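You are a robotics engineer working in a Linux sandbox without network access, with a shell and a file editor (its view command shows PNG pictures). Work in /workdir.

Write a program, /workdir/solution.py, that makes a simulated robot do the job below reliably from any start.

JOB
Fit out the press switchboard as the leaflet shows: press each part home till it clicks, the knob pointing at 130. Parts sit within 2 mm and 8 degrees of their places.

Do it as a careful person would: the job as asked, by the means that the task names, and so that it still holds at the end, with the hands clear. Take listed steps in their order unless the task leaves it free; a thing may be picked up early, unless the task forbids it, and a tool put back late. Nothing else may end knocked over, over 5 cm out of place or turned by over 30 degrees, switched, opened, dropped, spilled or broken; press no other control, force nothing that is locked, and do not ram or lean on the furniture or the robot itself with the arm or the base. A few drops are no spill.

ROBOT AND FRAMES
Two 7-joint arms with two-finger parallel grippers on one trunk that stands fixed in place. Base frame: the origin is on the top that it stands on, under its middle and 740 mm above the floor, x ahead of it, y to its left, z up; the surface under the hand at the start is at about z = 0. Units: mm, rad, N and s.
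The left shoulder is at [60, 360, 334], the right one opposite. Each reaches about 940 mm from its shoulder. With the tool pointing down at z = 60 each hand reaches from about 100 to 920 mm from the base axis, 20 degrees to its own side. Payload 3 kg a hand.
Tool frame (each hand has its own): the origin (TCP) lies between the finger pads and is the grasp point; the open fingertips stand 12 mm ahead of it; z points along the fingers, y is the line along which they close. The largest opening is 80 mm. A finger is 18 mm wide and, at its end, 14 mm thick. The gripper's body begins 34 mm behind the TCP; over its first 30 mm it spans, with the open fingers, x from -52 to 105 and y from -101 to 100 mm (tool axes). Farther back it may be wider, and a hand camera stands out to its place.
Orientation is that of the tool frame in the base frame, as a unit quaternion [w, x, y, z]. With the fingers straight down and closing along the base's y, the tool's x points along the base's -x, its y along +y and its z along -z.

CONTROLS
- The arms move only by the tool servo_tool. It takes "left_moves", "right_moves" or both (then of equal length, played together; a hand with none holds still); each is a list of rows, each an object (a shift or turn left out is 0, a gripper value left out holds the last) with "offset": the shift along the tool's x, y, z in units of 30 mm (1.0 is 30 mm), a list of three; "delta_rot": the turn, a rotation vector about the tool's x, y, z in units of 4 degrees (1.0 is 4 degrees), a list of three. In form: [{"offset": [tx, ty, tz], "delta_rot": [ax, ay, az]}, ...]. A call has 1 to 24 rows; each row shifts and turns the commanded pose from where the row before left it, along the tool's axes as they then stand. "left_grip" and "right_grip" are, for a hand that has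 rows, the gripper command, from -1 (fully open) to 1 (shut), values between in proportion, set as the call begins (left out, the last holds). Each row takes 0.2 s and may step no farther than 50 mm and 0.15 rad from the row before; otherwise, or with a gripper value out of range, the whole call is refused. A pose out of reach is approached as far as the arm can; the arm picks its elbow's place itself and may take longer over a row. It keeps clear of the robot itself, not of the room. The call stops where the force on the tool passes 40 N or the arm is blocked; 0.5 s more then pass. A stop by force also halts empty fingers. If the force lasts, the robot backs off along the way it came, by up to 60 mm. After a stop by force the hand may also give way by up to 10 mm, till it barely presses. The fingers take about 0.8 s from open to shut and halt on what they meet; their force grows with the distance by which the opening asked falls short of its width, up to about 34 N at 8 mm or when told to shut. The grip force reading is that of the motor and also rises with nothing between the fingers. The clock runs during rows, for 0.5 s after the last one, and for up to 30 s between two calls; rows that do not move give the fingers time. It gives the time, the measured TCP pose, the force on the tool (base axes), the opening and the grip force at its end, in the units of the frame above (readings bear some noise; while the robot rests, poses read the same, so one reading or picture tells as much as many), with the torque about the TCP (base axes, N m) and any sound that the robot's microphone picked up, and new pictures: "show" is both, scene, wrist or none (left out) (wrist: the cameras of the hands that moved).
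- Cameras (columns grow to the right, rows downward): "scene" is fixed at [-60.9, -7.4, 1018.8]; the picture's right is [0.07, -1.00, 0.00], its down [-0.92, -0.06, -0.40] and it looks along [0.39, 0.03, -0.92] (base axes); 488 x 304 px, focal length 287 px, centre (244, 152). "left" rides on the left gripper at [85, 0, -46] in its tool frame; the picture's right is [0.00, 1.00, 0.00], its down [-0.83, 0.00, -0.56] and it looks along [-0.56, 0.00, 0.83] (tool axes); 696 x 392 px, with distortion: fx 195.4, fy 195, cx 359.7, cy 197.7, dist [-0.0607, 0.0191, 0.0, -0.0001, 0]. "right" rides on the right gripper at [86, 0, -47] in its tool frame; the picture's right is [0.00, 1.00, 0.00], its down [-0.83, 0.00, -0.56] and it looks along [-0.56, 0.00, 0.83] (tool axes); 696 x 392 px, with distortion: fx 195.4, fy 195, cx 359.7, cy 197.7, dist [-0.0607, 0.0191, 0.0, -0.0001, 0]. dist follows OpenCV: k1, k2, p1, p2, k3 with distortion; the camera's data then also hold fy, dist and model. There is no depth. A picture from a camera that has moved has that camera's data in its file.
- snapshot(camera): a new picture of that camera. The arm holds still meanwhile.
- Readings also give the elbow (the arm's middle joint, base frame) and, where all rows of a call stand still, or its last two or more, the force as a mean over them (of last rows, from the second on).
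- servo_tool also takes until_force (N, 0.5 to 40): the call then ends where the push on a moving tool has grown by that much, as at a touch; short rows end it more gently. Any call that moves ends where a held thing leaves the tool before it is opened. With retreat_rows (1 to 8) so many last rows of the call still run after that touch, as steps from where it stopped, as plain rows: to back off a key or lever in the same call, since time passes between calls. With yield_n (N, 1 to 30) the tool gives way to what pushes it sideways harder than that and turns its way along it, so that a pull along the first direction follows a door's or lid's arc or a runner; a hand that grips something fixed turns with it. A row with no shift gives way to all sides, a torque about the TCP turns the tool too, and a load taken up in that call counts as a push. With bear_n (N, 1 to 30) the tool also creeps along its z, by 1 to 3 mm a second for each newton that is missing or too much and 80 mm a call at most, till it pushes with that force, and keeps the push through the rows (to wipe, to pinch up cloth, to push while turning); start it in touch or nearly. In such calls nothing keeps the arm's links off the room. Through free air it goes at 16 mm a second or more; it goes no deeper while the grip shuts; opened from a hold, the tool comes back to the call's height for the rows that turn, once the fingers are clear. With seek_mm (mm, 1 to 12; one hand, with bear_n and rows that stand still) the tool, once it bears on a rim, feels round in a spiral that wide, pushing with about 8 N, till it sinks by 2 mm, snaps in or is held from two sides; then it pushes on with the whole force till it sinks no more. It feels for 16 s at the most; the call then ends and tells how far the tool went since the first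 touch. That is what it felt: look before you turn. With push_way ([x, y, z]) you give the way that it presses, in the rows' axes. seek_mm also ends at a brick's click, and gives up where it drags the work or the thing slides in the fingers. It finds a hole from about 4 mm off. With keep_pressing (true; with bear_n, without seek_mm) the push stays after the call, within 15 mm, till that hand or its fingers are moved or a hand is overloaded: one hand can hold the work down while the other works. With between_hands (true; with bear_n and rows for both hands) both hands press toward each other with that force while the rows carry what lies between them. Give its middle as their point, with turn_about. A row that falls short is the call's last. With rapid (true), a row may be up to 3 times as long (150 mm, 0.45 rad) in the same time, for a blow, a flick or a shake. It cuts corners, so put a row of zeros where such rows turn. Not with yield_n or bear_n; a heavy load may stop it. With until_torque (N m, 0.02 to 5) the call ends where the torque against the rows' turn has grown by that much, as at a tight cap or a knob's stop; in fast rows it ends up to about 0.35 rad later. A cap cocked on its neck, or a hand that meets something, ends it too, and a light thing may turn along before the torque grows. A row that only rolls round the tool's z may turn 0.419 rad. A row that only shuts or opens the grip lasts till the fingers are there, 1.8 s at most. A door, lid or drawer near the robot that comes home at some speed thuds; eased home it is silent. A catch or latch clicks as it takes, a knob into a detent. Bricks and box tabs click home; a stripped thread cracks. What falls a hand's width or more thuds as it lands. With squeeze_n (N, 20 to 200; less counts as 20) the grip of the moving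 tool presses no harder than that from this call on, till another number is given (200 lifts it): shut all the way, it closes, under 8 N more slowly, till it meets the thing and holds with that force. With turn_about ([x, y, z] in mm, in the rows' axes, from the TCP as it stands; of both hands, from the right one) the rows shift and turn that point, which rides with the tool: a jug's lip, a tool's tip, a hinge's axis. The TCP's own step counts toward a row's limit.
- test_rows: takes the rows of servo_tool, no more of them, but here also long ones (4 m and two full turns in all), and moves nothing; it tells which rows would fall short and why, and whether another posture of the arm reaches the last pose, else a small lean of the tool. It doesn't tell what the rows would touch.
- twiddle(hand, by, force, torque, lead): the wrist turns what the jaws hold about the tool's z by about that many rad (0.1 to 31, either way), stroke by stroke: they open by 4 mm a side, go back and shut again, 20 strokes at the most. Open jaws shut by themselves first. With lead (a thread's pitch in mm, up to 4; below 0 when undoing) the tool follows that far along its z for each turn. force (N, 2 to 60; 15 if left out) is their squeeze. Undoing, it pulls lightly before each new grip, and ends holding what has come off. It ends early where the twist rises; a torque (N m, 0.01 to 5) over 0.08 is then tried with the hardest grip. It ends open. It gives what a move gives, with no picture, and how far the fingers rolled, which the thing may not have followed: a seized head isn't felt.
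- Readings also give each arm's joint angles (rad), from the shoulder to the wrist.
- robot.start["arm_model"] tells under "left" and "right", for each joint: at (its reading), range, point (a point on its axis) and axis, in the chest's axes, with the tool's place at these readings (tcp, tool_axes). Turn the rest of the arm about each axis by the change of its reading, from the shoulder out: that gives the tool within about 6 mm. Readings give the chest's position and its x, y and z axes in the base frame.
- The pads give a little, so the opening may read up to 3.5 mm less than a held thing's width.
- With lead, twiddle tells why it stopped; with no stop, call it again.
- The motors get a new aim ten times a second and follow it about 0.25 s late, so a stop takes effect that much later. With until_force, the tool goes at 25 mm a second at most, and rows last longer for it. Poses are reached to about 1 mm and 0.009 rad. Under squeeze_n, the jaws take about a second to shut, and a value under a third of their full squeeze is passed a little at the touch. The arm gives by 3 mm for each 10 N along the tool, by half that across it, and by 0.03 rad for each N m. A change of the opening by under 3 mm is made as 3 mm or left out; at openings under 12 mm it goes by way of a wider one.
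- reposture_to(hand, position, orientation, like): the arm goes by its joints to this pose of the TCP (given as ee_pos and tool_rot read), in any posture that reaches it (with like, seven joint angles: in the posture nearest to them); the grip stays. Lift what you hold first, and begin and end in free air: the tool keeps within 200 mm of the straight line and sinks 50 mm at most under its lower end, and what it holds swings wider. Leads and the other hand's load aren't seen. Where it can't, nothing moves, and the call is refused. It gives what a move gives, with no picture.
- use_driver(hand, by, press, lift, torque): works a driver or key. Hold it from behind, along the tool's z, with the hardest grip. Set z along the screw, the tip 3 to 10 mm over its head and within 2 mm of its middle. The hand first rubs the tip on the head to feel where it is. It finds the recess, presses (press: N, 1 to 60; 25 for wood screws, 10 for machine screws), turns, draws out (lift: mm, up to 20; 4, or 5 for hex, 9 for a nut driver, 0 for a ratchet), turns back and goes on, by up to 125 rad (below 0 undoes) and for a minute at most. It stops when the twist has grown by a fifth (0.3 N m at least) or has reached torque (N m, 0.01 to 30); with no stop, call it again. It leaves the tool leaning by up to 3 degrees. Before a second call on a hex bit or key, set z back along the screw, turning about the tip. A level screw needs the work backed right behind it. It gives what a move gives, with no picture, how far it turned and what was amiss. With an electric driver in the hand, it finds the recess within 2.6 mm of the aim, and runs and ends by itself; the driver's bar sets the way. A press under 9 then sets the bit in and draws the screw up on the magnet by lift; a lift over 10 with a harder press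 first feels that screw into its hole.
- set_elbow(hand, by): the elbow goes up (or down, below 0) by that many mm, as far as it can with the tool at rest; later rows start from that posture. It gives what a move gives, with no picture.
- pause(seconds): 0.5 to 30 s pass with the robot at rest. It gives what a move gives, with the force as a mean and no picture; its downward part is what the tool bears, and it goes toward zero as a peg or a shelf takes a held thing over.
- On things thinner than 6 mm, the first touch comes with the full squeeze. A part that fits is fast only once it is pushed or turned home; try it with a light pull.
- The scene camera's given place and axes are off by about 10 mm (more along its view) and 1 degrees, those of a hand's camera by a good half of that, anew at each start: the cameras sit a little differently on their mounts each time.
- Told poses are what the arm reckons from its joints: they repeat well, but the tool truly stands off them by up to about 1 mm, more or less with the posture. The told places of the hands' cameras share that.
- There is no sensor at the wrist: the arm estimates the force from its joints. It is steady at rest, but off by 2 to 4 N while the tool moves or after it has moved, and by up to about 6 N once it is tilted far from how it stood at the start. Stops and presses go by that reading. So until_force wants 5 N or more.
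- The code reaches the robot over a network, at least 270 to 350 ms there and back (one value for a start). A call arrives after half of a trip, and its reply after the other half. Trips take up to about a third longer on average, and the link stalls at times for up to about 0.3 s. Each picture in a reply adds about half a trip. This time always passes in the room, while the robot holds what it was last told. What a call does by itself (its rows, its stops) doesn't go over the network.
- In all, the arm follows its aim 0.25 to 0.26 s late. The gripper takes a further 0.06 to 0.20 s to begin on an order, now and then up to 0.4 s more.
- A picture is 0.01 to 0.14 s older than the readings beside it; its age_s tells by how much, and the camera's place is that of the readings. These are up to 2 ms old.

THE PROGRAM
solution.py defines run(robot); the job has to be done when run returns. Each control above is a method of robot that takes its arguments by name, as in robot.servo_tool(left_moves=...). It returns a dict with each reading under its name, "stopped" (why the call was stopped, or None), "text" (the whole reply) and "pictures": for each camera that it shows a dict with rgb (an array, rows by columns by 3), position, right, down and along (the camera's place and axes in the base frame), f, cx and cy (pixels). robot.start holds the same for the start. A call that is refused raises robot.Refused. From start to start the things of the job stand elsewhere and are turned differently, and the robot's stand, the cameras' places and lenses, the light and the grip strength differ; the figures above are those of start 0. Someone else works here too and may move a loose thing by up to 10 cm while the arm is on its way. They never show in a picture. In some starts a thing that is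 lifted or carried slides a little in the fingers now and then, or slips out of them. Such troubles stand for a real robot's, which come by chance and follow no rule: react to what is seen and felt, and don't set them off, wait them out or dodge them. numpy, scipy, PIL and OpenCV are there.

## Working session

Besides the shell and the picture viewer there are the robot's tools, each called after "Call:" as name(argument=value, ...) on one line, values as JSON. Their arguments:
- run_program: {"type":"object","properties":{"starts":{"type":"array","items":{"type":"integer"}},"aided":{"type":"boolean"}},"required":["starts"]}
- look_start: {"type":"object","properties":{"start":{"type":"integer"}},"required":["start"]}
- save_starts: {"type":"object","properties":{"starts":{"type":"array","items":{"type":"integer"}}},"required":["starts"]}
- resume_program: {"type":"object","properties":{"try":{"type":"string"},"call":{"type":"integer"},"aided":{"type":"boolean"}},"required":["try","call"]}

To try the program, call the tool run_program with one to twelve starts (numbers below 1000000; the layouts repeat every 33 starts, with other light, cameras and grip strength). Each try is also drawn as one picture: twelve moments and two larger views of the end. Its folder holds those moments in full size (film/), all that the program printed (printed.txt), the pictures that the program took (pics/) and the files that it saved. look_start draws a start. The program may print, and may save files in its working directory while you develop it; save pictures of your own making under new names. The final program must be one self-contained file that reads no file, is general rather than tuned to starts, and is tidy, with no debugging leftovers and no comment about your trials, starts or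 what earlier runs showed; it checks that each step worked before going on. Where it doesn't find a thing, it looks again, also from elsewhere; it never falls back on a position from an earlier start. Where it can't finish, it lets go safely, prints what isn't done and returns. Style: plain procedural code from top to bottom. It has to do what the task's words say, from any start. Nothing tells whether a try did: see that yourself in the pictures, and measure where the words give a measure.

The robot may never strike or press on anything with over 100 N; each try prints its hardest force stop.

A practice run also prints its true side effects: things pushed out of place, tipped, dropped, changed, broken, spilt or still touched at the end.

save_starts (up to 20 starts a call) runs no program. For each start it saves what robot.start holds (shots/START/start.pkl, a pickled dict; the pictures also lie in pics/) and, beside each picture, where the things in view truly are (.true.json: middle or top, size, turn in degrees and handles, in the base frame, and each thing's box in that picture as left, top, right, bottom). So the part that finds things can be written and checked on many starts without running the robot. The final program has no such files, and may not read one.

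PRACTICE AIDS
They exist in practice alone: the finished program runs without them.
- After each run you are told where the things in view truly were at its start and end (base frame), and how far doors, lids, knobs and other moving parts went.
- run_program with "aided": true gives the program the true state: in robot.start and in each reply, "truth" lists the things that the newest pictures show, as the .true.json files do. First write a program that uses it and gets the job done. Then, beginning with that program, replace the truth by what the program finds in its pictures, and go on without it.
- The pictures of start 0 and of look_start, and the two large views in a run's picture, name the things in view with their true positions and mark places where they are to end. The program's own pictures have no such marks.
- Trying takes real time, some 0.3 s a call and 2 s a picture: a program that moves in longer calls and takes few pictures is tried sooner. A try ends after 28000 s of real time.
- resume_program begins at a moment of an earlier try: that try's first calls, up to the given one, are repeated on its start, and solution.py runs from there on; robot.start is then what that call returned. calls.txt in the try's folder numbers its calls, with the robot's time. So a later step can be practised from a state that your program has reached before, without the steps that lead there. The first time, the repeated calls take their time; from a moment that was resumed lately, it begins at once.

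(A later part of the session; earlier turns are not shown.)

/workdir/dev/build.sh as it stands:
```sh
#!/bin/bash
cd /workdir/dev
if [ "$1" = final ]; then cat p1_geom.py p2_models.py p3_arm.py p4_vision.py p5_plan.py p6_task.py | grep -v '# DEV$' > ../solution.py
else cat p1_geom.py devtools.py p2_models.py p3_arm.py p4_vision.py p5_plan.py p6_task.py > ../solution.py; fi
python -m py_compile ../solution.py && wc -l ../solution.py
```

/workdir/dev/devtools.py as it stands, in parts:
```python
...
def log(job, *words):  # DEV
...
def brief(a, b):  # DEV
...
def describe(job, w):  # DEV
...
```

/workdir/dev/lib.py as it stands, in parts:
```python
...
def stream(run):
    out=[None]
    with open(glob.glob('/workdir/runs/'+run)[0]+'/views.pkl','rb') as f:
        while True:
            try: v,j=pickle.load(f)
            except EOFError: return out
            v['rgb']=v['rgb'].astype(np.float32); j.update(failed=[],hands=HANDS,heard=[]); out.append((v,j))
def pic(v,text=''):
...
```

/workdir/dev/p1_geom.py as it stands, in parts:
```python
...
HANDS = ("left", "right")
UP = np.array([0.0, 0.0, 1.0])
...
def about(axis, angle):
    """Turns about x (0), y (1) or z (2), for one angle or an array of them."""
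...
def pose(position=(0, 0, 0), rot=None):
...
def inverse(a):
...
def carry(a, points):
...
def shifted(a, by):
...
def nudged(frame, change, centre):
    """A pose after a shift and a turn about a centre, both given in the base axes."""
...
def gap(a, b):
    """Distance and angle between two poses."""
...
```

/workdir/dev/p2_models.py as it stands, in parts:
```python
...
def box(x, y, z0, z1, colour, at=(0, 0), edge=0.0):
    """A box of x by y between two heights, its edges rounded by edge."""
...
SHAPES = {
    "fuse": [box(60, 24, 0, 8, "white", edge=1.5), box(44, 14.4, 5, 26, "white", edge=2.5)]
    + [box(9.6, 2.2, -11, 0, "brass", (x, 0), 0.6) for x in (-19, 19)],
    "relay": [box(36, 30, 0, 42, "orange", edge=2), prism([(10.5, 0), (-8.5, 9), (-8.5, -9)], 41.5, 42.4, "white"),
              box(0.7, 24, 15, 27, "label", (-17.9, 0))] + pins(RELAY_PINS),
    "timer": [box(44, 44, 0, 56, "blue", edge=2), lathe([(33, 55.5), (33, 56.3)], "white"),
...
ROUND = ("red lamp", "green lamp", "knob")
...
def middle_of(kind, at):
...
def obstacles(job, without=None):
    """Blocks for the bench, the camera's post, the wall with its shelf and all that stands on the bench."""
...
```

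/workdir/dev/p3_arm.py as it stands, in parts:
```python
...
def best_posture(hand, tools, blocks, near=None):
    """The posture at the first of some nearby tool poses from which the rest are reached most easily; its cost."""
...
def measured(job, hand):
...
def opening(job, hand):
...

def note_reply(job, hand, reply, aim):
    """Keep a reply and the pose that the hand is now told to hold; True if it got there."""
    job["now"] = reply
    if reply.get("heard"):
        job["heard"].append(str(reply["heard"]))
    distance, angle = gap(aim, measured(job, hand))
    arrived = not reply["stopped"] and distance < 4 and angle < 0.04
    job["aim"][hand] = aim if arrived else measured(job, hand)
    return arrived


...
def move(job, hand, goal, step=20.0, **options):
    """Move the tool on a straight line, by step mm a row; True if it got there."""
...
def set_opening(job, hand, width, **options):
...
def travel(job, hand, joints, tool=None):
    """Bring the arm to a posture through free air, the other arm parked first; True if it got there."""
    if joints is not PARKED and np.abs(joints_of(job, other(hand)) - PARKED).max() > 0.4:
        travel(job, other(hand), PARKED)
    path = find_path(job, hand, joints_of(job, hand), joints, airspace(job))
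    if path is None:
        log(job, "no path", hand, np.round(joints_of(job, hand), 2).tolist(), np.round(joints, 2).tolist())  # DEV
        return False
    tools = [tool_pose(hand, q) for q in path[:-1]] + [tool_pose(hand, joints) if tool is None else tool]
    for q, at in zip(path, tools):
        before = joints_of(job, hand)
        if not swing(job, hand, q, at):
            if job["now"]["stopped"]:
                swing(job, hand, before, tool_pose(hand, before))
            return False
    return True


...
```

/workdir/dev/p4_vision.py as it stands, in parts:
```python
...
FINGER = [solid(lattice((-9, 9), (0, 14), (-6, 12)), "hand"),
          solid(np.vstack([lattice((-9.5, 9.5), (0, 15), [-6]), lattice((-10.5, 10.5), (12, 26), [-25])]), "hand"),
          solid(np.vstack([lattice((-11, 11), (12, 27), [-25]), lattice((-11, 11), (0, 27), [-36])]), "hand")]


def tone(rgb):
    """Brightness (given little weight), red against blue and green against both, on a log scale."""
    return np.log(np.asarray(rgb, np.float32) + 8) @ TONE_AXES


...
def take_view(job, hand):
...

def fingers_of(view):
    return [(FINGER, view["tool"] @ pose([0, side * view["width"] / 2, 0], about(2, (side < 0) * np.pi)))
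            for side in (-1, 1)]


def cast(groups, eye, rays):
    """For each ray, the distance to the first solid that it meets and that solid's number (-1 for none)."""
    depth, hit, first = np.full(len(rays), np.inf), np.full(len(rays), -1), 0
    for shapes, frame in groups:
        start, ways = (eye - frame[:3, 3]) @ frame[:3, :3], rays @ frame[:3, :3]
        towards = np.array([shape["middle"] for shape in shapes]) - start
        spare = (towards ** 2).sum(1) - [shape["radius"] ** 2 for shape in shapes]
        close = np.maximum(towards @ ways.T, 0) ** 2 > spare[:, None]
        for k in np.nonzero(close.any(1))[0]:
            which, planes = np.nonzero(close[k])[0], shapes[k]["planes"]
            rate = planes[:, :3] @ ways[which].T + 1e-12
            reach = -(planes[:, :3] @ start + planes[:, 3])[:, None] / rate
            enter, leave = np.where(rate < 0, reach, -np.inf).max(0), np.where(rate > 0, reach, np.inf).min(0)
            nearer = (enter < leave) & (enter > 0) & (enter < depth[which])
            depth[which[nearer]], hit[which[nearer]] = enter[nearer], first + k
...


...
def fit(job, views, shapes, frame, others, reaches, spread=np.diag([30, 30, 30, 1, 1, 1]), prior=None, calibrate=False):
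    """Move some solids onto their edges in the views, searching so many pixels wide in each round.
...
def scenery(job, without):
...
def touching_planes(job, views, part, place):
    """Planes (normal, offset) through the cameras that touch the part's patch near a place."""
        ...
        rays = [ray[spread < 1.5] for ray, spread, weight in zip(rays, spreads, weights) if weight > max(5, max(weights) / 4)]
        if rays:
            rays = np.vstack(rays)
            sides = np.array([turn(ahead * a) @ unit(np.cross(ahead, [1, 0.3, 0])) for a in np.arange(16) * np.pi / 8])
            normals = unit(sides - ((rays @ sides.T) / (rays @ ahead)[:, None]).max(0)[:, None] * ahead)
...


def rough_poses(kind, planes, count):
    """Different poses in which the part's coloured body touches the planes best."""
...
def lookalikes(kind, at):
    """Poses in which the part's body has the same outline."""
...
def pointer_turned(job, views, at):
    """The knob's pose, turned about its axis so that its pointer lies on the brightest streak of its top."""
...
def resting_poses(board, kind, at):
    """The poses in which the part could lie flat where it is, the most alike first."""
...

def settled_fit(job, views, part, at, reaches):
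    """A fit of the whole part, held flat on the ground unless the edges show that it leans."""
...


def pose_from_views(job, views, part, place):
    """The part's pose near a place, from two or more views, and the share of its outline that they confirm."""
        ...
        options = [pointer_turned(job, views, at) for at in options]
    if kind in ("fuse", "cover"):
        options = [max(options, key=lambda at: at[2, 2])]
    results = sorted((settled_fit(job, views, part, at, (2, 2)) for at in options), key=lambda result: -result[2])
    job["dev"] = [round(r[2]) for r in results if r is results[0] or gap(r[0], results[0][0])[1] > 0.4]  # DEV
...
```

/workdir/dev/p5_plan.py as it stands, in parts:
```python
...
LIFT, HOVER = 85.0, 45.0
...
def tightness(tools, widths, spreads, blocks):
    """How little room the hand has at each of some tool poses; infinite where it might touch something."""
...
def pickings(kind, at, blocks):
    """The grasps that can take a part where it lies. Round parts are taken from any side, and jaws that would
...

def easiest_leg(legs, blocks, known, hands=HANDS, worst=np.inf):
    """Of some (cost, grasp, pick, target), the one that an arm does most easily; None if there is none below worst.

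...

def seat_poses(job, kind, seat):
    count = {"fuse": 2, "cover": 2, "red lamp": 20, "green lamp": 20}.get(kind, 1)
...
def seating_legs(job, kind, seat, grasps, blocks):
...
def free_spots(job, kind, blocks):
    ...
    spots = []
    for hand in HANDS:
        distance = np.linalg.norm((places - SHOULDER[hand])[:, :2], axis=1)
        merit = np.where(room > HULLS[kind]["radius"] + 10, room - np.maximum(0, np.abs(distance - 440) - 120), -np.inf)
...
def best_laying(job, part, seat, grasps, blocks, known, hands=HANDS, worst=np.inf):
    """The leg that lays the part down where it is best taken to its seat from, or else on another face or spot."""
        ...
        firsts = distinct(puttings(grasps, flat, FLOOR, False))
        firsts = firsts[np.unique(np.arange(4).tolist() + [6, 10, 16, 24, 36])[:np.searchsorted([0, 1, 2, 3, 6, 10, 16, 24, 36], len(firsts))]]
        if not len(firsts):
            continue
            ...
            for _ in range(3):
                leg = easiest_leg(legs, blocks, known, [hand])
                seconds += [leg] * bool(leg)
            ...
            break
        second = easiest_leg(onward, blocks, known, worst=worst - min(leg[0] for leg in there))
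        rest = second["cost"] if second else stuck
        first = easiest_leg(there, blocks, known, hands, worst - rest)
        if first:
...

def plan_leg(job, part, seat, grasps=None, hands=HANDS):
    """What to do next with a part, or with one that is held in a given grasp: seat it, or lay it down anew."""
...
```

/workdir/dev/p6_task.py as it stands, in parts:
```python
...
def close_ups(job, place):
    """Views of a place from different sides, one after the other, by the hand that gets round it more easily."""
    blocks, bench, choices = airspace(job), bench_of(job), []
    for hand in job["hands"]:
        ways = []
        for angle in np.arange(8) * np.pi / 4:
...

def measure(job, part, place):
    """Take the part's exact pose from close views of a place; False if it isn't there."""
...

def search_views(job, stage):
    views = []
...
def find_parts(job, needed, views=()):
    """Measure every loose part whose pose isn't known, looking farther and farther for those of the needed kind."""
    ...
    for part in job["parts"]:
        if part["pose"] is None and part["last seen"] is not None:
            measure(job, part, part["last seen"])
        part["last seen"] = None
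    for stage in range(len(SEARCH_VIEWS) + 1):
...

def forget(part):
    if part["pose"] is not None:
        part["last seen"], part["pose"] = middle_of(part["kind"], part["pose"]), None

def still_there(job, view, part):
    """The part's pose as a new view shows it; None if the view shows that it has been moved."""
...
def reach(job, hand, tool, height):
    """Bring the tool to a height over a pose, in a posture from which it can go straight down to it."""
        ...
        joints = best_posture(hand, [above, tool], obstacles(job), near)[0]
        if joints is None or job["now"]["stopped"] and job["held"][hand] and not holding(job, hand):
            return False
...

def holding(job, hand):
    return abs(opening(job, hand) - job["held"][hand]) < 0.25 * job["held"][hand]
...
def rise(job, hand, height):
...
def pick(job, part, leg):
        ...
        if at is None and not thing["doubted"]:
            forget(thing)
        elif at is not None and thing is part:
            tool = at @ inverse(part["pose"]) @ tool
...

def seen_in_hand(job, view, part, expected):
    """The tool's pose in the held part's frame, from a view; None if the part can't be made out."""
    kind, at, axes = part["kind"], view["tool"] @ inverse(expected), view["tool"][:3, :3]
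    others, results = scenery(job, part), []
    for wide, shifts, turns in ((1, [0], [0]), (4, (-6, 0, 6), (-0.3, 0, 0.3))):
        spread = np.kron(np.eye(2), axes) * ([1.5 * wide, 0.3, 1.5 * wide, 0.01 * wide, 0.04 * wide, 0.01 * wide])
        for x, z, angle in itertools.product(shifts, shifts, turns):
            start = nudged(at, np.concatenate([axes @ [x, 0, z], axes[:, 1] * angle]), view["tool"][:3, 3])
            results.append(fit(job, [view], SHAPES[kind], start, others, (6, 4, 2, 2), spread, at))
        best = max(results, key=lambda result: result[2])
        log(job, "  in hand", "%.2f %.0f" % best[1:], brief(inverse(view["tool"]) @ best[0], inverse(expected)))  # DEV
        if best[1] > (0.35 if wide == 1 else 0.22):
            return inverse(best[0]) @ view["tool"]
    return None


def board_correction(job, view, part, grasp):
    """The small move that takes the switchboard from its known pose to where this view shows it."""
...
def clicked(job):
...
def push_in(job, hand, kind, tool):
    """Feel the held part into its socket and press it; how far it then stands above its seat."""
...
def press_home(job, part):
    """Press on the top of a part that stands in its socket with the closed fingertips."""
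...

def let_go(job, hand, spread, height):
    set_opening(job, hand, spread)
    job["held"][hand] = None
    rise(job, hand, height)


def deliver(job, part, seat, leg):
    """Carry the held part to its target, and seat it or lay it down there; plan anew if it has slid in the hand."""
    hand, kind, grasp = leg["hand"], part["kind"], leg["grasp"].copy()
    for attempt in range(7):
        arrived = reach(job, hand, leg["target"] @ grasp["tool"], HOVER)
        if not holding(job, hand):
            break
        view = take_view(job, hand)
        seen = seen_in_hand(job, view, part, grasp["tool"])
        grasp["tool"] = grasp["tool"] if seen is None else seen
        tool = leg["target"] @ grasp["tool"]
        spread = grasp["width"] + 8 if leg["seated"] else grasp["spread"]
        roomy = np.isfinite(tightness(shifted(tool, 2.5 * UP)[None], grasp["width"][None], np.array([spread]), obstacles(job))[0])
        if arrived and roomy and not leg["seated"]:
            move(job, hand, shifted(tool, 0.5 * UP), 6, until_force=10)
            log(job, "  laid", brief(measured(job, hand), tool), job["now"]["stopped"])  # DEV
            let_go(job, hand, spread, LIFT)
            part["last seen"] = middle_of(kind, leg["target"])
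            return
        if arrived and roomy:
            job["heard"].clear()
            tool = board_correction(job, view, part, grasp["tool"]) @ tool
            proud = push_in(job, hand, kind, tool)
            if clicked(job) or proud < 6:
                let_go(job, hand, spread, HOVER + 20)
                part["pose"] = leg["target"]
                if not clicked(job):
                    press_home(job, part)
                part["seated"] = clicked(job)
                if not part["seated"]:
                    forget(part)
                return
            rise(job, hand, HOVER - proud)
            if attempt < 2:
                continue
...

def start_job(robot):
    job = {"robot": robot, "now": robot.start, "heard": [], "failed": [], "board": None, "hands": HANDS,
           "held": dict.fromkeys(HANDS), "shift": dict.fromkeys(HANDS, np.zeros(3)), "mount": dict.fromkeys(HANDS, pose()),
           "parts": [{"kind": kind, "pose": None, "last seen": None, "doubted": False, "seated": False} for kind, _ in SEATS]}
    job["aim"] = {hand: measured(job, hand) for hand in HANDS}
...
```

View /workdir/tmp/a.png

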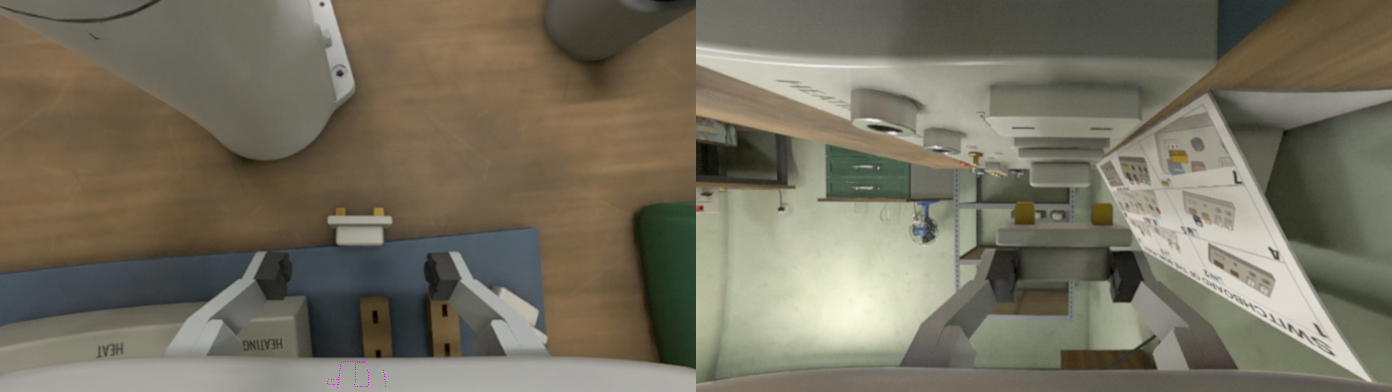

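```bash
cd /workdir && cat > dev/ed.py <<'EOF'
def sub(f,a,b,cnt=1):
    f='/workdir/dev/'+f; s=open(f).read(); assert a in s,(f,a); open(f,'w').write(s.replace(a,b,cnt))
def between(f,a,b,new):
    f='/workdir/dev/'+f; s=open(f).read(); i=s.index(a); j=s.index(b,i) if b else len(s); open(f,'w').write(s[:i]+new+s[j:])
EOF
cd dev && python - <<'EOF'
from ed import *
f='p4_vision.py'
sub(f,'''def tone(rgb):''','''def tone(rgb):''')
sub(f,'''(0, 27), [-36])]), "hand")]
''','''(0, 27), [-36])]), "hand")]
PALM = box(38, 206, -115, -32, "hand")
''')
between(f,'def fingers_of','def cast','''def hand_in(view):
    """The solids of the hand that carries the camera."""
    return [([PALM], view["tool"])] + [
        (FINGER, view["tool"] @ pose([0, side * view["width"] / 2, 0], about(2, (side < 0) * np.pi))) for side in (-1, 1)]


''')
sub(f,'fingers_of(','hand_in(',9)
sub(f,'''        if rays:
            rays = np.vstack(rays)
''','''        rays = np.vstack(rays + [np.zeros((0, 3))])
        if len(rays):
''')
between(f,'def pose_from_views',None,'''def pose_from_views(job, views, part, place, guess=None):
    """The part's pose near a place or a guess, from two or more views, and the share of its outline that they confirm."""
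    kind, others = part["kind"], scenery(job, part)
    planes = touching_planes(job, views, part, place)
    starts = rough_poses(kind, np.vstack(planes), 6) if len(planes) > 1 else []
    if kind in ROUND and starts:
        starts += resting_poses(job["board"], kind, starts[0])
    plain = SHAPES[kind][:{"relay": 1, "timer": 1, "knob": 3}.get(kind)]
    rough = [fit(job, views, plain, at, others, (5, 3, 2)) for at in starts]
    if guess is not None:
        rough.append(fit(job, views, plain, guess, others, (10, 7, 5, 3, 2)))
    if not rough:
        return None, 0
    rough.sort(key=lambda result: -result[2])
    options = [at for result in rough[:5 if kind == "knob" else 1] for at in lookalikes(kind, result[0])]
    if kind == "knob":
        options = [pointer_turned(job, views, at) for at in options]
    if kind == "fuse":
        options = options[:1]
    results = sorted((settled_fit(job, views, part, at, (2, 2)) for at in options), key=lambda result: -result[2])
    job["dev"] = [round(r[2]) for r in results if r is results[0] or gap(r[0], results[0][0])[1] > 0.4]  # DEV
    return results[0][:2]
''')
sub(f,'''    if kind == "fuse":
        options = options[:1]
''','''    if kind in ("fuse", "cover"):
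        options = [max(options, key=lambda at: at[2, 2])]
''')
f='p5_plan.py'
between(f,'def easiest_leg','def seat_poses','''def effort(job, hand, tool, height, blocks):
    """How hard it is for an arm to come down on a tool pose from a height; harder where that has failed before."""
    key = hand, height, *(tool[:3] * [20, 20, 20, 0.1]).round().ravel()
    if key not in job["efforts"]:
        failures = sum(arm == hand and np.all(np.less(gap(at, tool), (15, 0.3))) for arm, at in job["failed"])
        job["efforts"][key] = best_posture(hand, [shifted(tool, height * UP), tool], blocks)[1] / 2 + 4 * failures
    return job["efforts"][key]


def easiest_leg(job, legs, blocks, hands, worst=np.inf):
    """Of some (cost, grasp, pick, target), the one that an arm does most easily; None if there is none below worst."""
    best = None
    for (cost, grasp, pick, target), hand in itertools.product(sorted(legs, key=lambda leg: leg[0]), hands):
        for tool, height in ((pick, LIFT), (target @ grasp["tool"], HOVER)):
            if tool is not None and cost < worst:
                cost += effort(job, hand, tool, height, blocks)
        if cost < worst:
            worst, best = cost, {"hand": hand, "grasp": grasp, "pick": pick, "target": target, "cost": cost, "seated": False}
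    return best


''')
sub(f,'blocks, known, hands=HANDS, worst=np.inf):\n    """The leg','blocks, hands, worst):\n    """The leg')
between(f,'        firsts = firsts[np.unique','        if not len(firsts)','        firsts = firsts[np.isin(np.arange(len(firsts)), (0, 1, 2, 3, 6, 10, 16, 24, 36))]\n')
sub(f,'        for hand in HANDS:\n            legs =','        for hand in job["hands"]:\n            legs =')
sub(f,'easiest_leg(legs, blocks, known, [hand])','easiest_leg(job, legs, blocks, [hand])')
sub(f,'easiest_leg(onward, blocks, known, worst=worst - min(leg[0] for leg in there))','easiest_leg(job, onward, blocks, job["hands"], worst - min(leg[0] for leg in there))')
sub(f,'easiest_leg(there, blocks, known, hands, worst - rest)','easiest_leg(job, there, blocks, hands, worst - rest)')
between(f,'def plan_leg',None,'''def plan_leg(job, part, seat, grasps=None, hands=None):
    """What to do next with a part, or with one that a hand holds in a given grasp: seat it, or lay it down anew."""
    blocks, hands, job["efforts"] = obstacles(job, part), hands or job["hands"], {}
    if grasps is None:
        grasps = pickings(part["kind"], part["pose"], blocks)
    direct = easiest_leg(job, seating_legs(job, part["kind"], seat, grasps, blocks), blocks, hands)
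    if direct and direct["cost"] < 6:
        return {**direct, "seated": True}
    laying = best_laying(job, part, seat, grasps, blocks, hands, direct["cost"] if direct else np.inf)
    return laying or (direct and {**direct, "seated": True})
''')
f='p3_arm.py'
sub(f,'''            if job["now"]["stopped"]:
                swing''','''            if job["now"]["stopped"] and not let_slip(job, hand):
                swing''')
sub(f,'def note_reply','''def let_slip(job, hand):
    """Whether a part that the hand had taken has left it."""
    return bool(job["held"][hand]) and opening(job, hand) < 0.3 * job["held"][hand]


def note_reply''')
f='p6_task.py'
between(f,'def measure(job','def search_views','''def measure(job, part, place, guess=None):
    """Take the part's exact pose from close views of a place; False if it isn't there."""
    views = []
    for view in close_ups(job, place):
        views.append(view)
        if len(views) == 1 and guess is None and not touching_planes(job, views, part, place):
            break
        if len(views) >= (4 if part["kind"] == "knob" else 3):
            at, share = pose_from_views(job, views, part, place, guess)
            log(job, "measured", part["kind"], view["hand"], "%.2f" % share, at is not None and (carry(inverse(job["board"]), middle_of(part["kind"], at)), -at[2, :3], job["dev"]))  # DEV
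            if share > 0.27:
                part["pose"] = at
                return True
            if share < 0.15 or len(views) > 4:
                break
    return False


''')
sub(f,'''        if part["pose"] is None and part["last seen"] is not None:
            measure(job, part, part["last seen"])
        part["last seen"] = None''','''        if part["pose"] is None and part["guess"] is not None:
            measure(job, part, middle_of(part["kind"], part["guess"]), part["guess"])
        part["guess"] = None''')
between(f,'def forget','def still_there','''def forget(part, guess):
    part["pose"], part["guess"] = None, guess


''')
sub(f,'            forget(thing)\n','            forget(thing, thing["pose"])\n')
sub(f,'''    forget(part)
    move(job, hand, shifted(tool, 40''','''    forget(part, part["pose"])
    move(job, hand, shifted(tool, 40''')
sub(f,'"last seen": None','"guess": None')
sub(f,'''        if joints is None or job["now"]["stopped"] and job["held"][hand] and not holding(job, hand):''','''        if joints is None or let_slip(job, hand):''')
between(f,'def holding','def settle','')
between(f,'def seen_in_hand','def board_correction','''def seen_in_hand(job, view, part, expected):
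    """The tool's pose in the held part's frame: near the expected one, unless a view shows clearly that it has slid."""
    kind, at, axes = part["kind"], view["tool"] @ inverse(expected), view["tool"][:3, :3]
    others, results = scenery(job, part), []
    for wide, shifts, turns, handicap in ((1, [0], [0], 0), (4, (-6, 0, 6), (-0.3, 0, 0.3), 12)):
        spread = np.kron(np.eye(2), axes) * (np.array([1.5, 0.3, 1.5, 0.01, 0.03, 0.01]) * wide)
        for x, z, angle in itertools.product(shifts, shifts, turns):
            start = nudged(at, np.concatenate([axes @ [x, 0, z], axes[:, 1] * angle]), view["tool"][:3, 3])
            found, share, evidence = fit(job, [view], SHAPES[kind], start, others, (6, 4, 2, 2), spread, at)
            results.append((evidence - handicap, share, found))
    _, share, found = max(results, key=lambda result: result[0])
    log(job, "  in hand", "%.2f" % share, "narrow %.0f wide %.0f" % (results[0][0], max(r[0] for r in results[1:]) + 12), brief(inverse(view["tool"]) @ found, inverse(expected)))  # DEV
    return inverse(found) @ view["tool"] if share > 0.2 else expected


''')
between(f,'def let_go','def start_job','''def let_go(job, hand, spread, height):
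    set_opening(job, hand, spread)
    job["held"][hand] = None
    rise(job, hand, height)


def lay_down(job, part, hand, grasp, tool):
    """Lower the held part toward a tool pose till it touches, and let go of it."""
    move(job, hand, shifted(tool, 0.5 * UP), 6, until_force=10)
    log(job, "  laid", brief(measured(job, hand), tool), job["now"]["stopped"])  # DEV
    forget(part, measured(job, hand) @ inverse(grasp["tool"]))
    let_go(job, hand, grasp["spread"], LIFT)


def seat_part(job, part, hand, grasp, target):
    """Push the held part into its socket, let go and press it home; False if it didn't go in and is still held."""
    job["heard"].clear()
    proud = push_in(job, hand, part["kind"], target @ grasp["tool"])
    if not clicked(job) and proud > 6:
        rise(job, hand, HOVER - proud)
        return False
    let_go(job, hand, grasp["width"] + 8, HOVER + 20)
    part["pose"] = target
    if not clicked(job):
        press_home(job, part)
    part["seated"] = clicked(job)
    if not part["seated"]:
        forget(part, shifted(target, proud * UP))
    return True


def deliver(job, part, seat, leg):
    """Carry the held part to its target, and seat it or lay it down there; plan anew where that fails."""
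    hand, grasp, origin, misses = leg["hand"], leg["grasp"].copy(), leg["pick"], 0
    grasp["tool"] = seen_in_hand(job, take_view(job, hand), part, grasp["tool"])
    for _ in range(7):
        arrived = reach(job, hand, leg["target"] @ grasp["tool"], HOVER)
        if let_slip(job, hand):
            break
        view = take_view(job, hand)
        grasp["tool"] = seen_in_hand(job, view, part, grasp["tool"])
        tool = leg["target"] @ grasp["tool"]
        spread = np.array([grasp["width"] + 8 if leg["seated"] else grasp["spread"]])
        if arrived and np.isfinite(tightness(shifted(tool, 2.5 * UP)[None], grasp["width"][None], spread, obstacles(job))):
            if not leg["seated"]:
                return lay_down(job, part, hand, grasp, tool)
            if seat_part(job, part, hand, grasp, board_correction(job, view, part, grasp["tool"]) @ leg["target"]):
                return
            misses += 1
            if misses < 2:
                continue
        job["failed"].append((hand, tool))
        grasp["cost"], grasp["pick"] = 0, origin
        leg = plan_leg(job, {**part, "pose": view["tool"] @ inverse(grasp["tool"])}, seat, np.array([grasp]), [hand])
        log(job, "replan", describe(job, leg))  # DEV
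        if not leg or misses > 2:
            break
    back = not let_slip(job, hand) and reach(job, hand, origin, LIFT)
    below = shifted(measured(job, hand), (5 - measured(job, hand)[2, 3]) * UP)
    log(job, "gave up", part["kind"], opening(job, hand), back, measured(job, hand)[:3, 3], job["heard"], job["now"]["stopped"])  # DEV
    if let_slip(job, hand):
        job["held"][hand] = None
        forget(part, shifted(below, 15 * UP) @ inverse(grasp["tool"]))
    else:
        lay_down(job, part, hand, grasp, origin if back else below)


def fit_part(job, kind, seat):
    """Get a part of this kind into a seat; True once it has clicked home."""
    for _ in range(12):
        find_parts(job, kind)
        loose = [part for part in job["parts"] if part["kind"] == kind and part["pose"] is not None and not part["seated"]]
        legs = [(plan_leg(job, part, seat), part) for part in loose]
        log(job, "plans", kind, [describe(job, leg) for leg, _ in legs])  # DEV
        legs = [(leg, part) for leg, part in legs if leg]
        if not legs:
            return False
        leg, part = min(legs, key=lambda pair: pair[0]["cost"])
        if pick(job, part, leg):
            deliver(job, part, seat, leg)
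        if part["seated"]:
            return True
    return False


''')
EOF
cd .. && sed -i "s/j.update(failed=\[\],hands=HANDS,heard=\[\])/j.update(failed=[],hands=HANDS,heard=[],efforts={})/" dev/lib.py && dev/build.sh
cat > dev/show.sh <<'EOF'
#!/bin/bash
# show.sh run [pattern]: condensed log
cut -c1-${W:-200} /workdir/runs/$1/log.txt | grep -E "${2:-.}" | grep -vE "${3:-zzzz}" | sed -e 's/array(//g' -e 's/  */ /g' -e 's/stopped in row [0-9]* ([a-z]* hand): //' -e 's/; the commanded pose.*//'
EOF
chmod +x dev/show.sh
```

```text
1609 ../solution.py
```

Call:
run_program(starts=[1,2,3,17], aided=true)

```text
start 1: the program ran to its end; ended at 541 s after 260 calls; force stops 0; side effects: none; picture: runs/013_start1/film.png
truly, at the start (base frame, mm): fuse carrier middle [386.0, 181.0, 24.0], turned -158.0 degrees; fuse carrier middle [346.0, 313.0, 24.0], turned 126.0 degrees; heater relay middle [253.0, 322.0, 27.0], turned -142.0 degrees; press timer middle [198.0, 191.0, 28.0], turned 180.0 degrees; red pilot lamp middle [312.0, -353.0, 23.0], turned 0.0 degrees; green pilot lamp middle [271.0, -267.0, 23.0], turned 153.0 degrees; heat knob middle [271.0, -431.0, 10.0], turned 129.0 degrees; terminal cover middle [362.0, -207.0, 23.0], turned -24.0 degrees; switchboard leaflet middle [623.0, -196.0, 133.0], turned -88.0 degrees; press switchboard middle [365.0, -20.0, 41.0], turned -90.0 degrees; electrical parts board middle [365.0, -20.0, 13.0], turned -90.0 degrees; blue work shorts middle [626.0, 319.0, 33.0], its own corners (two of the hem, then the upper outer ends) [[574.0, 328.0, 1.0], [579.0, 211.0, 1.0], [687.0, 197.0, 3.0], [714.0, 346.0, 3.0]], the middle of its top edge [642.0, 241.0, 1.0], 18% lying open
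truly, at the end (base frame, mm): fuse carrier middle [405.0, 92.0, 74.0], turned 90.0 degrees; fuse carrier middle [405.0, 42.0, 74.0], turned 90.0 degrees; heater relay middle [535.0, 297.0, 35.0], turned -3.0 degrees; press timer middle [198.0, 191.0, 28.0], turned 180.0 degrees; red pilot lamp middle [312.0, -353.0, 23.0], turned 0.0 degrees; green pilot lamp middle [271.0, -267.0, 23.0], turned 153.0 degrees; heat knob middle [271.0, -431.0, 10.0], turned 129.0 degrees; terminal cover middle [362.0, -207.0, 23.0], turned -24.0 degrees
Not done: relay, timer, red lamp, green lamp, knob, cover

start 2: the program ran to its end; ended at 761 s after 375 calls; force stops 0; side effects: none; picture: runs/013_start2/film.png
truly, at the start (base frame, mm): fuse carrier middle [303.0, -136.0, 24.0], turned 142.0 degrees; fuse carrier middle [207.0, -272.0, 14.0], turned 175.0 degrees; heater relay middle [362.0, -289.0, 27.0], turned -61.0 degrees; press timer middle [445.0, -108.0, 34.0], turned 73.0 degrees; red pilot lamp middle [161.0, -787.0, 11.0], turned 22.0 degrees; green pilot lamp middle [272.0, -739.0, 23.0], turned -75.0 degrees; heat knob middle [284.0, -844.0, 22.0], turned 106.0 degrees; terminal cover middle [399.0, -748.0, 23.0], turned 94.0 degrees; blue work shorts middle [626.0, -130.0, 33.0], its own corners (two of the hem, then the upper outer ends) [[574.0, -122.0, 1.0], [579.0, -239.0, 1.0], [687.0, -253.0, 3.0], [714.0, -104.0, 3.0]], the middle of its top edge [643.0, -208.0, 1.0], 18% lying open; press switchboard middle [365.0, -470.0, 41.0], turned -90.0 degrees; electrical parts board middle [365.0, -470.0, 13.0], turned -90.0 degrees; switchboard leaflet middle [627.0, -644.0, 133.0], turned -92.0 degrees
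truly, at the end (base frame, mm): fuse carrier middle [406.0, -358.0, 74.0], turned 90.0 degrees; fuse carrier middle [406.0, -408.0, 74.0], turned 90.0 degrees; heater relay middle [410.0, -480.0, 82.0], turned -90.0 degrees; press timer middle [410.0, -563.0, 89.0], turned -90.0 degrees; red pilot lamp middle [317.0, -358.0, 70.0], turned -167.0 degrees; green pilot lamp middle [317.0, -408.0, 70.0], turned 98.0 degrees; heat knob middle [313.0, -480.0, 65.0], turned -90.0 degrees; terminal cover middle [313.0, -562.0, 63.0], turned 90.0 degrees
All parts have clicked home.

start 3: the program ran to its end; ended at 2636 s after 1346 calls; force stops 0; side effects: none; picture: runs/013_start3/film.png
truly, at the start (base frame, mm): fuse carrier middle [270.0, 416.0, 24.0], turned -119.0 degrees; fuse carrier middle [249.0, 276.0, 24.0], turned 162.0 degrees; heater relay middle [475.0, 403.0, 27.0], turned 100.0 degrees; press timer middle [402.0, 420.0, 34.0], turned 92.0 degrees; red pilot lamp middle [285.0, -288.0, 23.0], turned -28.0 degrees; green pilot lamp middle [230.0, -342.0, 11.0], turned -117.0 degrees; heat knob middle [311.0, -151.0, 22.0], turned 16.0 degrees; terminal cover middle [444.0, -133.0, 23.0], turned 136.0 degrees; switchboard leaflet middle [621.0, -82.0, 133.0], turned -90.0 degrees; blue work shorts middle [626.0, 420.0, 33.0], its own corners (two of the hem, then the upper outer ends) [[573.0, 428.0, 1.0], [578.0, 311.0, 1.0], [687.0, 297.0, 3.0], [714.0, 446.0, 3.0]], the middle of its top edge [642.0, 342.0, 1.0], 18% lying open; press switchboard middle [365.0, 80.0, 41.0], turned -90.0 degrees; electrical parts board middle [365.0, 80.0, 13.0], turned -90.0 degrees
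truly, at the end (base frame, mm): fuse carrier middle [406.0, 142.0, 74.0], turned 90.0 degrees; fuse carrier middle [86.0, -182.0, 12.0], turned 29.0 degrees; heater relay middle [475.0, 403.0, 27.0], turned 71.0 degrees; press timer middle [402.0, 420.0, 34.0], turned 89.0 degrees; red pilot lamp middle [285.0, -288.0, 23.0], turned -28.0 degrees; green pilot lamp middle [230.0, -342.0, 11.0], turned -117.0 degrees; heat knob middle [311.0, -151.0, 22.0], turned 16.0 degrees; terminal cover middle [444.0, -133.0, 23.0], turned 136.0 degrees
Not done: fuse, relay, timer, red lamp, green lamp, knob, cover

start 17: the program ran to its end; ended at 1115 s after 513 calls; force stops 0; side effects: none; picture: runs/013_start17/film.png
truly, at the start (base frame, mm): fuse carrier middle [253.0, 285.0, 24.0], turned -101.0 degrees; fuse carrier middle [353.0, 226.0, 24.0], turned -2.0 degrees; heater relay middle [528.0, 144.0, 21.0], turned 0.0 degrees; press timer middle [349.0, 348.0, 34.0], turned 97.0 degrees; red pilot lamp middle [196.0, -247.0, 11.0], turned 171.0 degrees; green pilot lamp middle [310.0, -325.0, 23.0], turned -78.0 degrees; heat knob middle [262.0, -420.0, 10.0], turned 17.0 degrees; terminal cover middle [439.0, -247.0, 23.0], turned -63.0 degrees; switchboard leaflet middle [610.0, -220.0, 133.0], turned -90.0 degrees; blue work shorts middle [626.0, 320.0, 33.0], its own corners (two of the hem, then the upper outer ends) [[573.0, 328.0, 1.0], [578.0, 211.0, 1.0], [687.0, 197.0, 3.0], [714.0, 346.0, 3.0]], the middle of its top edge [642.0, 242.0, 1.0], 18% lying open; press switchboard middle [365.0, -20.0, 41.0], turned -90.0 degrees; electrical parts board middle [365.0, -20.0, 13.0], turned -90.0 degrees
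truly, at the end (base frame, mm): fuse carrier middle [405.0, 92.0, 74.0], turned 90.0 degrees; fuse carrier middle [405.0, 42.0, 74.0], turned 90.0 degrees; heater relay middle [410.0, -30.0, 82.0], turned -90.0 degrees; press timer middle [410.0, -112.0, 89.0], turned -90.0 degrees; red pilot lamp middle [317.0, 92.0, 70.0], turned -115.0 degrees; green pilot lamp middle [317.0, 42.0, 70.0], turned 179.0 degrees; heat knob middle [313.0, -30.0, 65.0], turned -90.0 degrees; terminal cover middle [313.0, -112.0, 63.0], turned 90.0 degrees
All parts have clicked home.
```

```bash
cd /workdir
dev/show.sh 013_start1 . "still|sightings|at lead|board|at pick" | tail -n +3; echo; dev/show.sh 013_start3 . "still|sightings|at lead|board|at pick" | sed -n '11,70p'
```

```text
[70|6|v14] measured fuse left 0.55 ([ 20.7, 201.1, 23.1]), [ 0. , -1. , 0.3]), [239])
[90|8|v17] measured fuse left 0.51 ([-20.3, 332.5, 22.8]), [ 0. , -1. , 0.3]), [211])
[106|9|v20] measured relay left 0.47 ([-113.2, 341.8, 26.1]), [-0., 1., 0.]), [163, 96, 76, 70])
[126|10|v23] measured timer left 0.49 ([-167.1, 211.3, 26.7]), [-0.2, 1. , -0.1]), [244, 180, 143, 102, 97, 94, 70, -11])
[146|11|v26] measured red lamp left 0.54 ([ -52.7, -333.3, 22.7]), [1. , 0.2, 0.1]), [108])
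[163|12|v29] measured green lamp left 0.50 ([ -93.3, -247.8, 22.6]), [1. , 0.2, 0.1]), [94])
[169|13|v29] refused left [0.62, 0.92, 0.66, 1.39, -0.22, 0.66, -0.88] [0.97, 1.0, 0.37, 1.23, -0.01, 0.59, 0.19]
[191|14|v31] refused left [0.84, 1.05, 0.65, 0.91, -0.42, 0.97, 0.46] [0.93, 1.25, 0.78, 0.79, -0.55, 1.22, 1.61]
[197|14|v31] glide failed left None time: 197.4
left_ee_pos: [299.4, -424.2, 168.0]
left_tool_rot: [-0.072, 0.038, 0.992, -0.094]
left_force: [-0.9, -0.4, -0.3]
left_wrist_torque: [0.1, -0.19, 0.17]
left_gripper_width: 80.0
left_grasp_f
[200|14|v31] refused left [0.7, 1.41, 1.35, 0.76, -1.15, 1.22, 0.23] [0.81, 1.36, 1.09, 0.83, -0.91, 1.21, -3.49]
[213|14|v31] glide failed left None time: 212.7
left_ee_pos: [300.0, -427.7, 154.7]
left_tool_rot: [0.127, 0.848, -0.514, -0.01]
left_force: [-0.2, 1.7, 0.7]
left_wrist_torque: [-0.11, -0.17, 0.1]
left_gripper_width: 80.0
left_grasp_for
[215|14|v31] refused left [0.55, 1.13, 1.17, 1.17, -0.77, 0.9, -1.86] [0.7, 1.1, 0.84, 1.33, -0.55, 0.72, -1.29]
[226|14|v32] refused left [0.62, 1.02, 0.82, 1.3, -0.3, 0.82, 0.3] [0.97, 0.93, 0.35, 1.29, 0.18, 0.78, 1.13]
[234|15|v33] measured knob left 0.45 ([ -93. , -411.4, 10.4]), [ 0., -0., -1.]), [152, 43, 41, -28, -32, -43, -44, -50, -50])
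[248|16|v36] measured cover left 0.56 ([ -2.4, -186.9, 22.8]), [ 0., -0., -1.]), [209])
[248|23|v36] plans fuse ['right w60 cost 8.3 b10>b10 az30 lay [ 66. -336. 25.] [-0. -1. 0.3] THEN right w44 cost 4.9 b50>c56 az90', 'right w60 cost 7.2 c2>c2 az-90 lay [ 0. 333. 25.] [-0. -1.
[282|23|v37] gripped 59.5 60.0 [-0.3, -0.3, 0.3]
[284|24|v38] in hand 0.32 narrow 16 wide 17 [-0.2 0.2 0.1] [-0.1 -0.6 0.1]
[289|24|v39] in hand 0.22 narrow -33 wide -38 [-2.7 0.1 1.1] [ 0. -2. -0.1]
[292|24|v39] laid [ 0.5 -0.4 0.6] [-0.2 -0.2 -0. ] None
[308|25|v42] measured fuse right 0.52 ([ 1.4, 335.4, 23.1]), [ 0. , -1. , 0.3]), [220])
[308|28|v42] plans fuse ['right w60 cost 8.3 b10>b10 az30 lay [ 66. -336. 25.] [-0. -1. 0.3] THEN right w44 cost 4.9 b50>c56 az90', 'left w44 cost 4.1 b54>c52 az90']
[331|28|v43] gripped 43.1 44.0 [-0.7, -0.4, 0.8]
[334|28|v44] in hand 0.57 narrow 112 wide 113 [-1.1 -0.2 -0. ] [ 0.1 -0.1 0.1]
[341|29|v45] in hand 0.42 narrow -33 wide 53 [ 1.3 -0.3 3.7] [ 0.2 -4. 0.8]
[351|29|v45] pushed [-1. 2.2 0.4] [-1.7 -0.7 -0.5] ['snap'] it sank and bears again, or is held from two sides
[354|31|v45] plans fuse ['right w60 cost 8.1 c2>c2 az-120 lay [ -4. 334. 25.] [-0. -1. 0.3] THEN left w44 cost 3.8 b50>c56 az90']
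[380|31|v46] gripped 59.2 60.0 [-0.4, -0.4, 0.4]
[382|32|v47] in hand 0.44 narrow 70 wide 74 [-0.7 0.3 -0.3] [-0.1 -1.1 -0.1]
[388|32|v48] in hand 0.44 narrow 71 wide 77 [-0.7 0.2 0.3] [ 0. -0.7 0.1]
[392|32|v48] laid [0.2 0.4 0.7] [ 0.1 -0.3 0.1] None
[410|33|v51] measured fuse right 0.58 ([ -0.2, 339.6, 22.7]), [ 0. , -1. , 0.3]), [284])
[410|34|v51] plans fuse ['left w44 cost 3.9 b54>c52 az90']
[432|34|v52] gripped 43.1 44.0 [-2.8, -0.9, -0.2]
[434|34|v53] in hand 0.57 narrow 99 wide 117 [-0.1 -0.2 0.4] [ 0.1 -0.8 0.7]
[444|35|v54] in hand 0.46 narrow 66 wide 67 [ 0.5 -0.1 -0.5] [-0.2 -0.3 0.1]
[451|35|v54] pushed [-1.4 0.4 0.3] [-1.3 -0.4 -0.9] ['snap'] it sank and bears again, or is held from two sides
[455|37|v54] plans relay ['left w36 cost 2.8 b58>c32 az-90']
[476|37|v55] gripped 35.6 36.0 [-1.2, -2.6, 0.8]
[478|38|v56] in hand 0.56 narrow 101 wide 102 [-1. -0.1 -1. ] [-0.2 0.2 -0. ]
[478|38|v56] swing stopped left [-0.1 -0.1 -0.1 2.3 0.3 1.3 -0.6] [-0.187, -0.066, -0.019, 2.358, 0.318, 1.246, -0.571] stopped (left hand): the held thing left the tool
[481|38|v56] gave up relay 0.0 False [473. 392.4 245.6] ['snap'] stopped (left hand): the held thing left the tool
[496|38|v59] measured relay left 0.08 ([100. , 408.2, 10.2]), [-0.6, 0.7, -0.4]), [-190, -210, -216, -237])
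[529|40|v66] measured relay right 0.39 ([171. , 318.9, 22.5]), [ 0.1, -0.1, -1. ]), [94, 92, 38, 15])
[529|40|v66] plans relay ['none']

[150|13|v28] measured timer left 0.24 ([ 36.9, 336.3, 38.5]), [-1. , 0.2, 0. ]), [-146, -160, -199, -234, -280, -288, -312, -406])
[163|14|v31] measured timer left 0.06 ([194. , 415. , 40.4]), [-0.5, 0.1, 0.9]), [-237, -245, -247, -250, -288, -294, -295, -303])
[183|15|v34] measured red lamp left 0.31 ([ -82. , -369.3, 31. ]), [ 0.7, -0.7, 0.1]), [10])
[190|15|v35] refused left [0.76, 0.57, 0.31, 1.7, 0.07, 0.85, -1.05] [0.95, 0.82, 0.38, 1.42, 0.14, 1.05, -2.16]
[205|15|v36] refused left [0.85, 0.9, 0.4, 1.27, 0.14, 1.09, 0.78] [1.19, 0.92, 0.01, 1.17, 0.4, 1.2, 1.84]
[213|16|v37] measured green lamp left 0.34 ([-135.9, -425.1, 18. ]), [0.7, 0.7, 0.1]), [24])
[239|18|v41] measured knob left 0.19 ([ -56.4, -235.5, 27.7]), [-0.9, 0.5, 0. ]), [-76, -91, -92, -93, -96, -97, -97, -102, -110, -112])
[245|18|v42] measured knob left 0.24 ([ -55.6, -235. , 27.6]), [ 0.1, -0. , -1. ]), [-86, -110, -113, -118, -122, -137, -137, -143, -153])
[263|20|v46] measured knob left 0.13 ([-336.2, -76.2, -13.6]), [0.7, 0.5, 0.5]), [-9, -21, -21, -25, -27, -29, -43, -44, -50, -53])
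[283|21|v49] measured cover left 0.35 ([ 78.5, -218.6, 29. ]), [ 1., 0., -0.]), [54])
[334|23|v58] measured relay left 0.26 ([111. , 316.3, 24.6]), [-0.1, -0. , -1. ]), [-39, -51, -80, -85])
[339|23|v59] measured relay left 0.19 ([110.6, 319.6, 29.7]), [-1., 0., 0.]), [-150, -169, -246, -247])
[347|24|v60] measured relay left 0.19 ([112.1, 309.4, 29.4]), [-1., 0., 0.]), [-192, -212, -350, -374])
[362|25|v63] measured timer left 0.25 ([ 35.1, 336.5, 37.5]), [-0. , 1. , -0.1]), [-64, -83, -90, -135, -136, -171, -178, -225])
[366|25|v64] measured timer left 0.25 ([ 36.8, 337.8, 38.5]), [ 0., 1., -0.]), [-96, -115, -120, -124, -128, -147, -229, -243])
[372|26|v65] measured timer left 0.23 ([ 36.3, 337.1, 37.4]), [-1. , 0. , -0.1]), [-157, -165, -233, -234, -261, -268, -346, -384])
[384|27|v68] measured timer left 0.08 ([216.4, 389.5, 49.9]), [-0.8, 0.2, -0.6]), [-305, -306, -312, -318, -321, -322, -372, -385])
[397|28|v71] measured timer left 0.07 ([237.3, 420.3, 69. ]), [-0.3, -0.1, 0.9]), [-311, -322, -332, -335, -360, -386, -391, -394])
[422|30|v75] measured knob left 0.17 ([ -55.6, -233.3, 28.5]), [ 0.4, -0.9, -0. ]), [-80, -82, -99, -102, -107, -108, -109, -114, -121])
[426|31|v76] measured knob left 0.19 ([ -56.9, -234.2, 28.3]), [-0.4, 0.8, -0.4]), [-110, -121, -130, -136, -142, -147, -150, -152, -178, -180])
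[452|33|v80] measured knob left 0.10 ([-324.5, -84.8, 12.3]), [-1. , 0.2, 0.2]), [-110, -112, -113, -114, -118, -119, -120, -125, -139, -142])
[485|34|v87] measured relay left 0.25 ([110. , 321.7, 34.8]), [-1. , 0.1, -0. ]), [-52, -61, -106, -117])
[492|34|v88] measured relay left 0.23 ([111.2, 321.9, 32.4]), [-1., 0., -0.]), [-109, -149, -193, -217])
[502|35|v89] measured relay left 0.20 ([110.9, 321.7, 32.5]), [-1., 0., 0.]), [-191, -231, -286, -298])
[516|36|v92] measured timer left 0.24 ([ 36. , 334.8, 37.5]), [ 0.1, 1. , -0. ]), [-72, -107, -132, -170, -174, -187, -226, -264])
[522|36|v93] measured timer left 0.14 ([ 34.6, 342.4, 41.4]), [ 0., -0., 1.]), [-296, -308, -318, -320, -320, -325, -328, -331])
[543|37|v96] measured timer left 0.09 ([218.4, 398.2, 63. ]), [-0.1, 0.9, -0.4]), [-270, -272, -276, -276, -281, -282, -359, -359])
[570|39|v100] measured knob left 0.23 ([ -55.6, -233.6, 28.5]), [ 0.1, 0.1, -1. ]), [-76, -83, -88, -94, -94, -96, -98, -98, -102, -115])
[575|40|v101] measured knob left 0.18 ([ -56.4, -233.7, 28.5]), [-0.8, -0.6, -0. ]), [-111, -112, -121, -121, -122, -127, -129, -132, -139, -144])
[626|42|v111] measured relay left 0.24 ([110. , 321.7, 34.6]), [-1. , 0.1, -0. ]), [-66, -78, -123, -133])
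[633|42|v112] measured relay left 0.23 ([111. , 321.9, 32.6]), [-1. , 0.1, 0. ]), [-108, -122, -189, -206])
[642|43|v113] measured relay left 0.17 ([110.1, 321.3, 33.2]), [-1., 0., -0.]), [-249, -253, -311, -351])
[656|44|v116] measured timer left 0.16 ([ 35.7, 339.1, 39.1]), [0. , 0.1, 1. ]), [-182, -184, -184, -190, -193, -194, -194, -206])
[661|44|v117] measured timer left 0.18 ([ 34.5, 341.8, 40. ]), [0., 0., 1.]), [-234, -239, -256, -260, -277, -286, -288, -292])
[666|45|v118] measured timer left 0.23 ([ 37.4, 337.2, 37. ]), [-1. , 0. , -0.1]), [-148, -183, -213, -267, -285, -293, -337, -451])
[682|47|v122] measured timer left 0.08 ([204.6, 395.5, 53.3]), [-0.6, -0.2, 0.8]), [-243, -252, -272, -276, -296, -307, -323, -324])
[704|48|v126] measured knob left 0.22 ([ -56. , -232.8, 25.8]), [0.1, 0.1, 1. ]), [-77, -84, -91, -92, -100, -102, -103, -113, -119, -168])
[714|49|v127] measured knob left 0.16 ([ -57.2, -232.9, 27.9]), [-0.1, -1. , -0. ]), [-124, -130, -131, -144, -157, -158, -159, -164, -195, -196])
[719|58|v128] plans fuse ['left w60 cost 6.2 b9>b10 az90 lay [ -0. 333. 25.] [-0. -1. 0.3] THEN left w44 cost 4.1 b50>c56 az90', 'right w60 cost 6.4 c10>c10 az-30 lay [ 46. -344. 25.] [-0. -1.
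[747|58|v129] gripped 59.7 60.0 [1.0, 1.3, -1.3]
[749|58|v130] in hand 0.41 narrow 66 wide 73 [-3.5 0.1 2.5] [-0.2 -0.2 0.4]
[749|58|v130] refused left [0.48, -0.04, -0.43, 2.84, 2.59, -0.31, 1.65] [0.26, -0.09, -0.4, 2.54, 1.41, 0.05, 1.18]
[761|58|v131] in hand 0.31 narrow 11 wide 13 [-3. -0.1 1. ] [ 0. -2.7 0. ]
[763|58|v131] laid [-0.5 2.7 42.7] [ 2.7 -0.2 0.1] the force on the tool changed by as much as was asked
[776|59|v134] measured fuse left 0.13 ([-16. , 314.4, 52.2]), [-0.8, -0.2, -0.5]), [-109])
[807|61|v141] measured fuse right 0.54 ([-29.1, 303.3, 33. ]), [-0.3, -0.6, -0.8]), [171])
[820|62|v144] measured relay right 0.45 ([110.7, 322.7, 26.6]), [0., 1., 0.]), [124, 71, 42, 41])
[844|63|v147] measured timer left 0.30 ([ 39.6, 336. , 34.5]), [-1., -0., 0.]), [11, -46, -66, -102, -108, -120, -155, -207])
[869|65|v151] measured knob left 0.16 ([ -55.5, -232.8, 28.1]), [-0.9, 0.5, -0. ]), [-91, -94, -98, -99, -104, -112, -113, -115, -135, -144])
[878|66|v152] measured knob left 0.19 ([ -57.3, -233.5, 28. ]), [-0.6, 0.8, -0.3]), [-104, -105, -106, -111, -115, -116, -121, -137, -141, -148])
[931|69|v162] measured knob right 0.38 ([ -54.1, -230.5, 22.1]), [ 0., 0., -1.]), [84, 14, 13, -23, -40, -40, -56, -79])
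[931|72|v162] plans fuse ['left w44 cost 2.2 b21>c24 az90', 'right w60 cost 6.8 b18>b18 az-30 lay [ 46. -344. 25.] [-0. -1. 0.3] THEN left w44 cost 4.8 b42>c64 az90']
[966|74|v166] measured relay left 0.19 ([109.3, 321.8, 30.4]), [-1., -0., 0.]), [-110, -118, -169, -180])
[975|74|v167] measured relay left 0.26 ([111.4, 314.4, 24.1]), [ 0., -0., -1.]), [-46, -53, -89, -104])
[977|75|v168] measured relay left 0.25 ([109.6, 314.4, 24.3]), [ 0., 0., -1.]), [-73, -98, -148, -180])
[990|76|v171] measured timer left 0.19 ([ 31.3, 341.1, 43.3]), [ 0. , -0.2, 1. ]), [-159, -160, -169, -169, -173, -175, -175, -184])
[997|76|v172] measured timer left 0.16 ([ 34.3, 341.5, 32.1]), [-0., -0., -1.]), [-306, -308, -309, -310, -313, -318, -328, -341])
[1004|77|v173] measured timer left 0.22 ([ 35.4, 336.7, 37.9]), [0., 1., 0.]), [-199, -237, -258, -267, -275, -302, -381, -397])
[1040|78|v180] measured relay left 0.26 ([110.1, 322. , 35.1]), [-1. , 0.1, -0. ]), [-45, -66, -108, -119])
[1047|79|v181] measured relay left 0.23 ([111.2, 322.1, 32.9]), [-1. , 0.1, 0. ]), [-108, -134, -212, -226])
```

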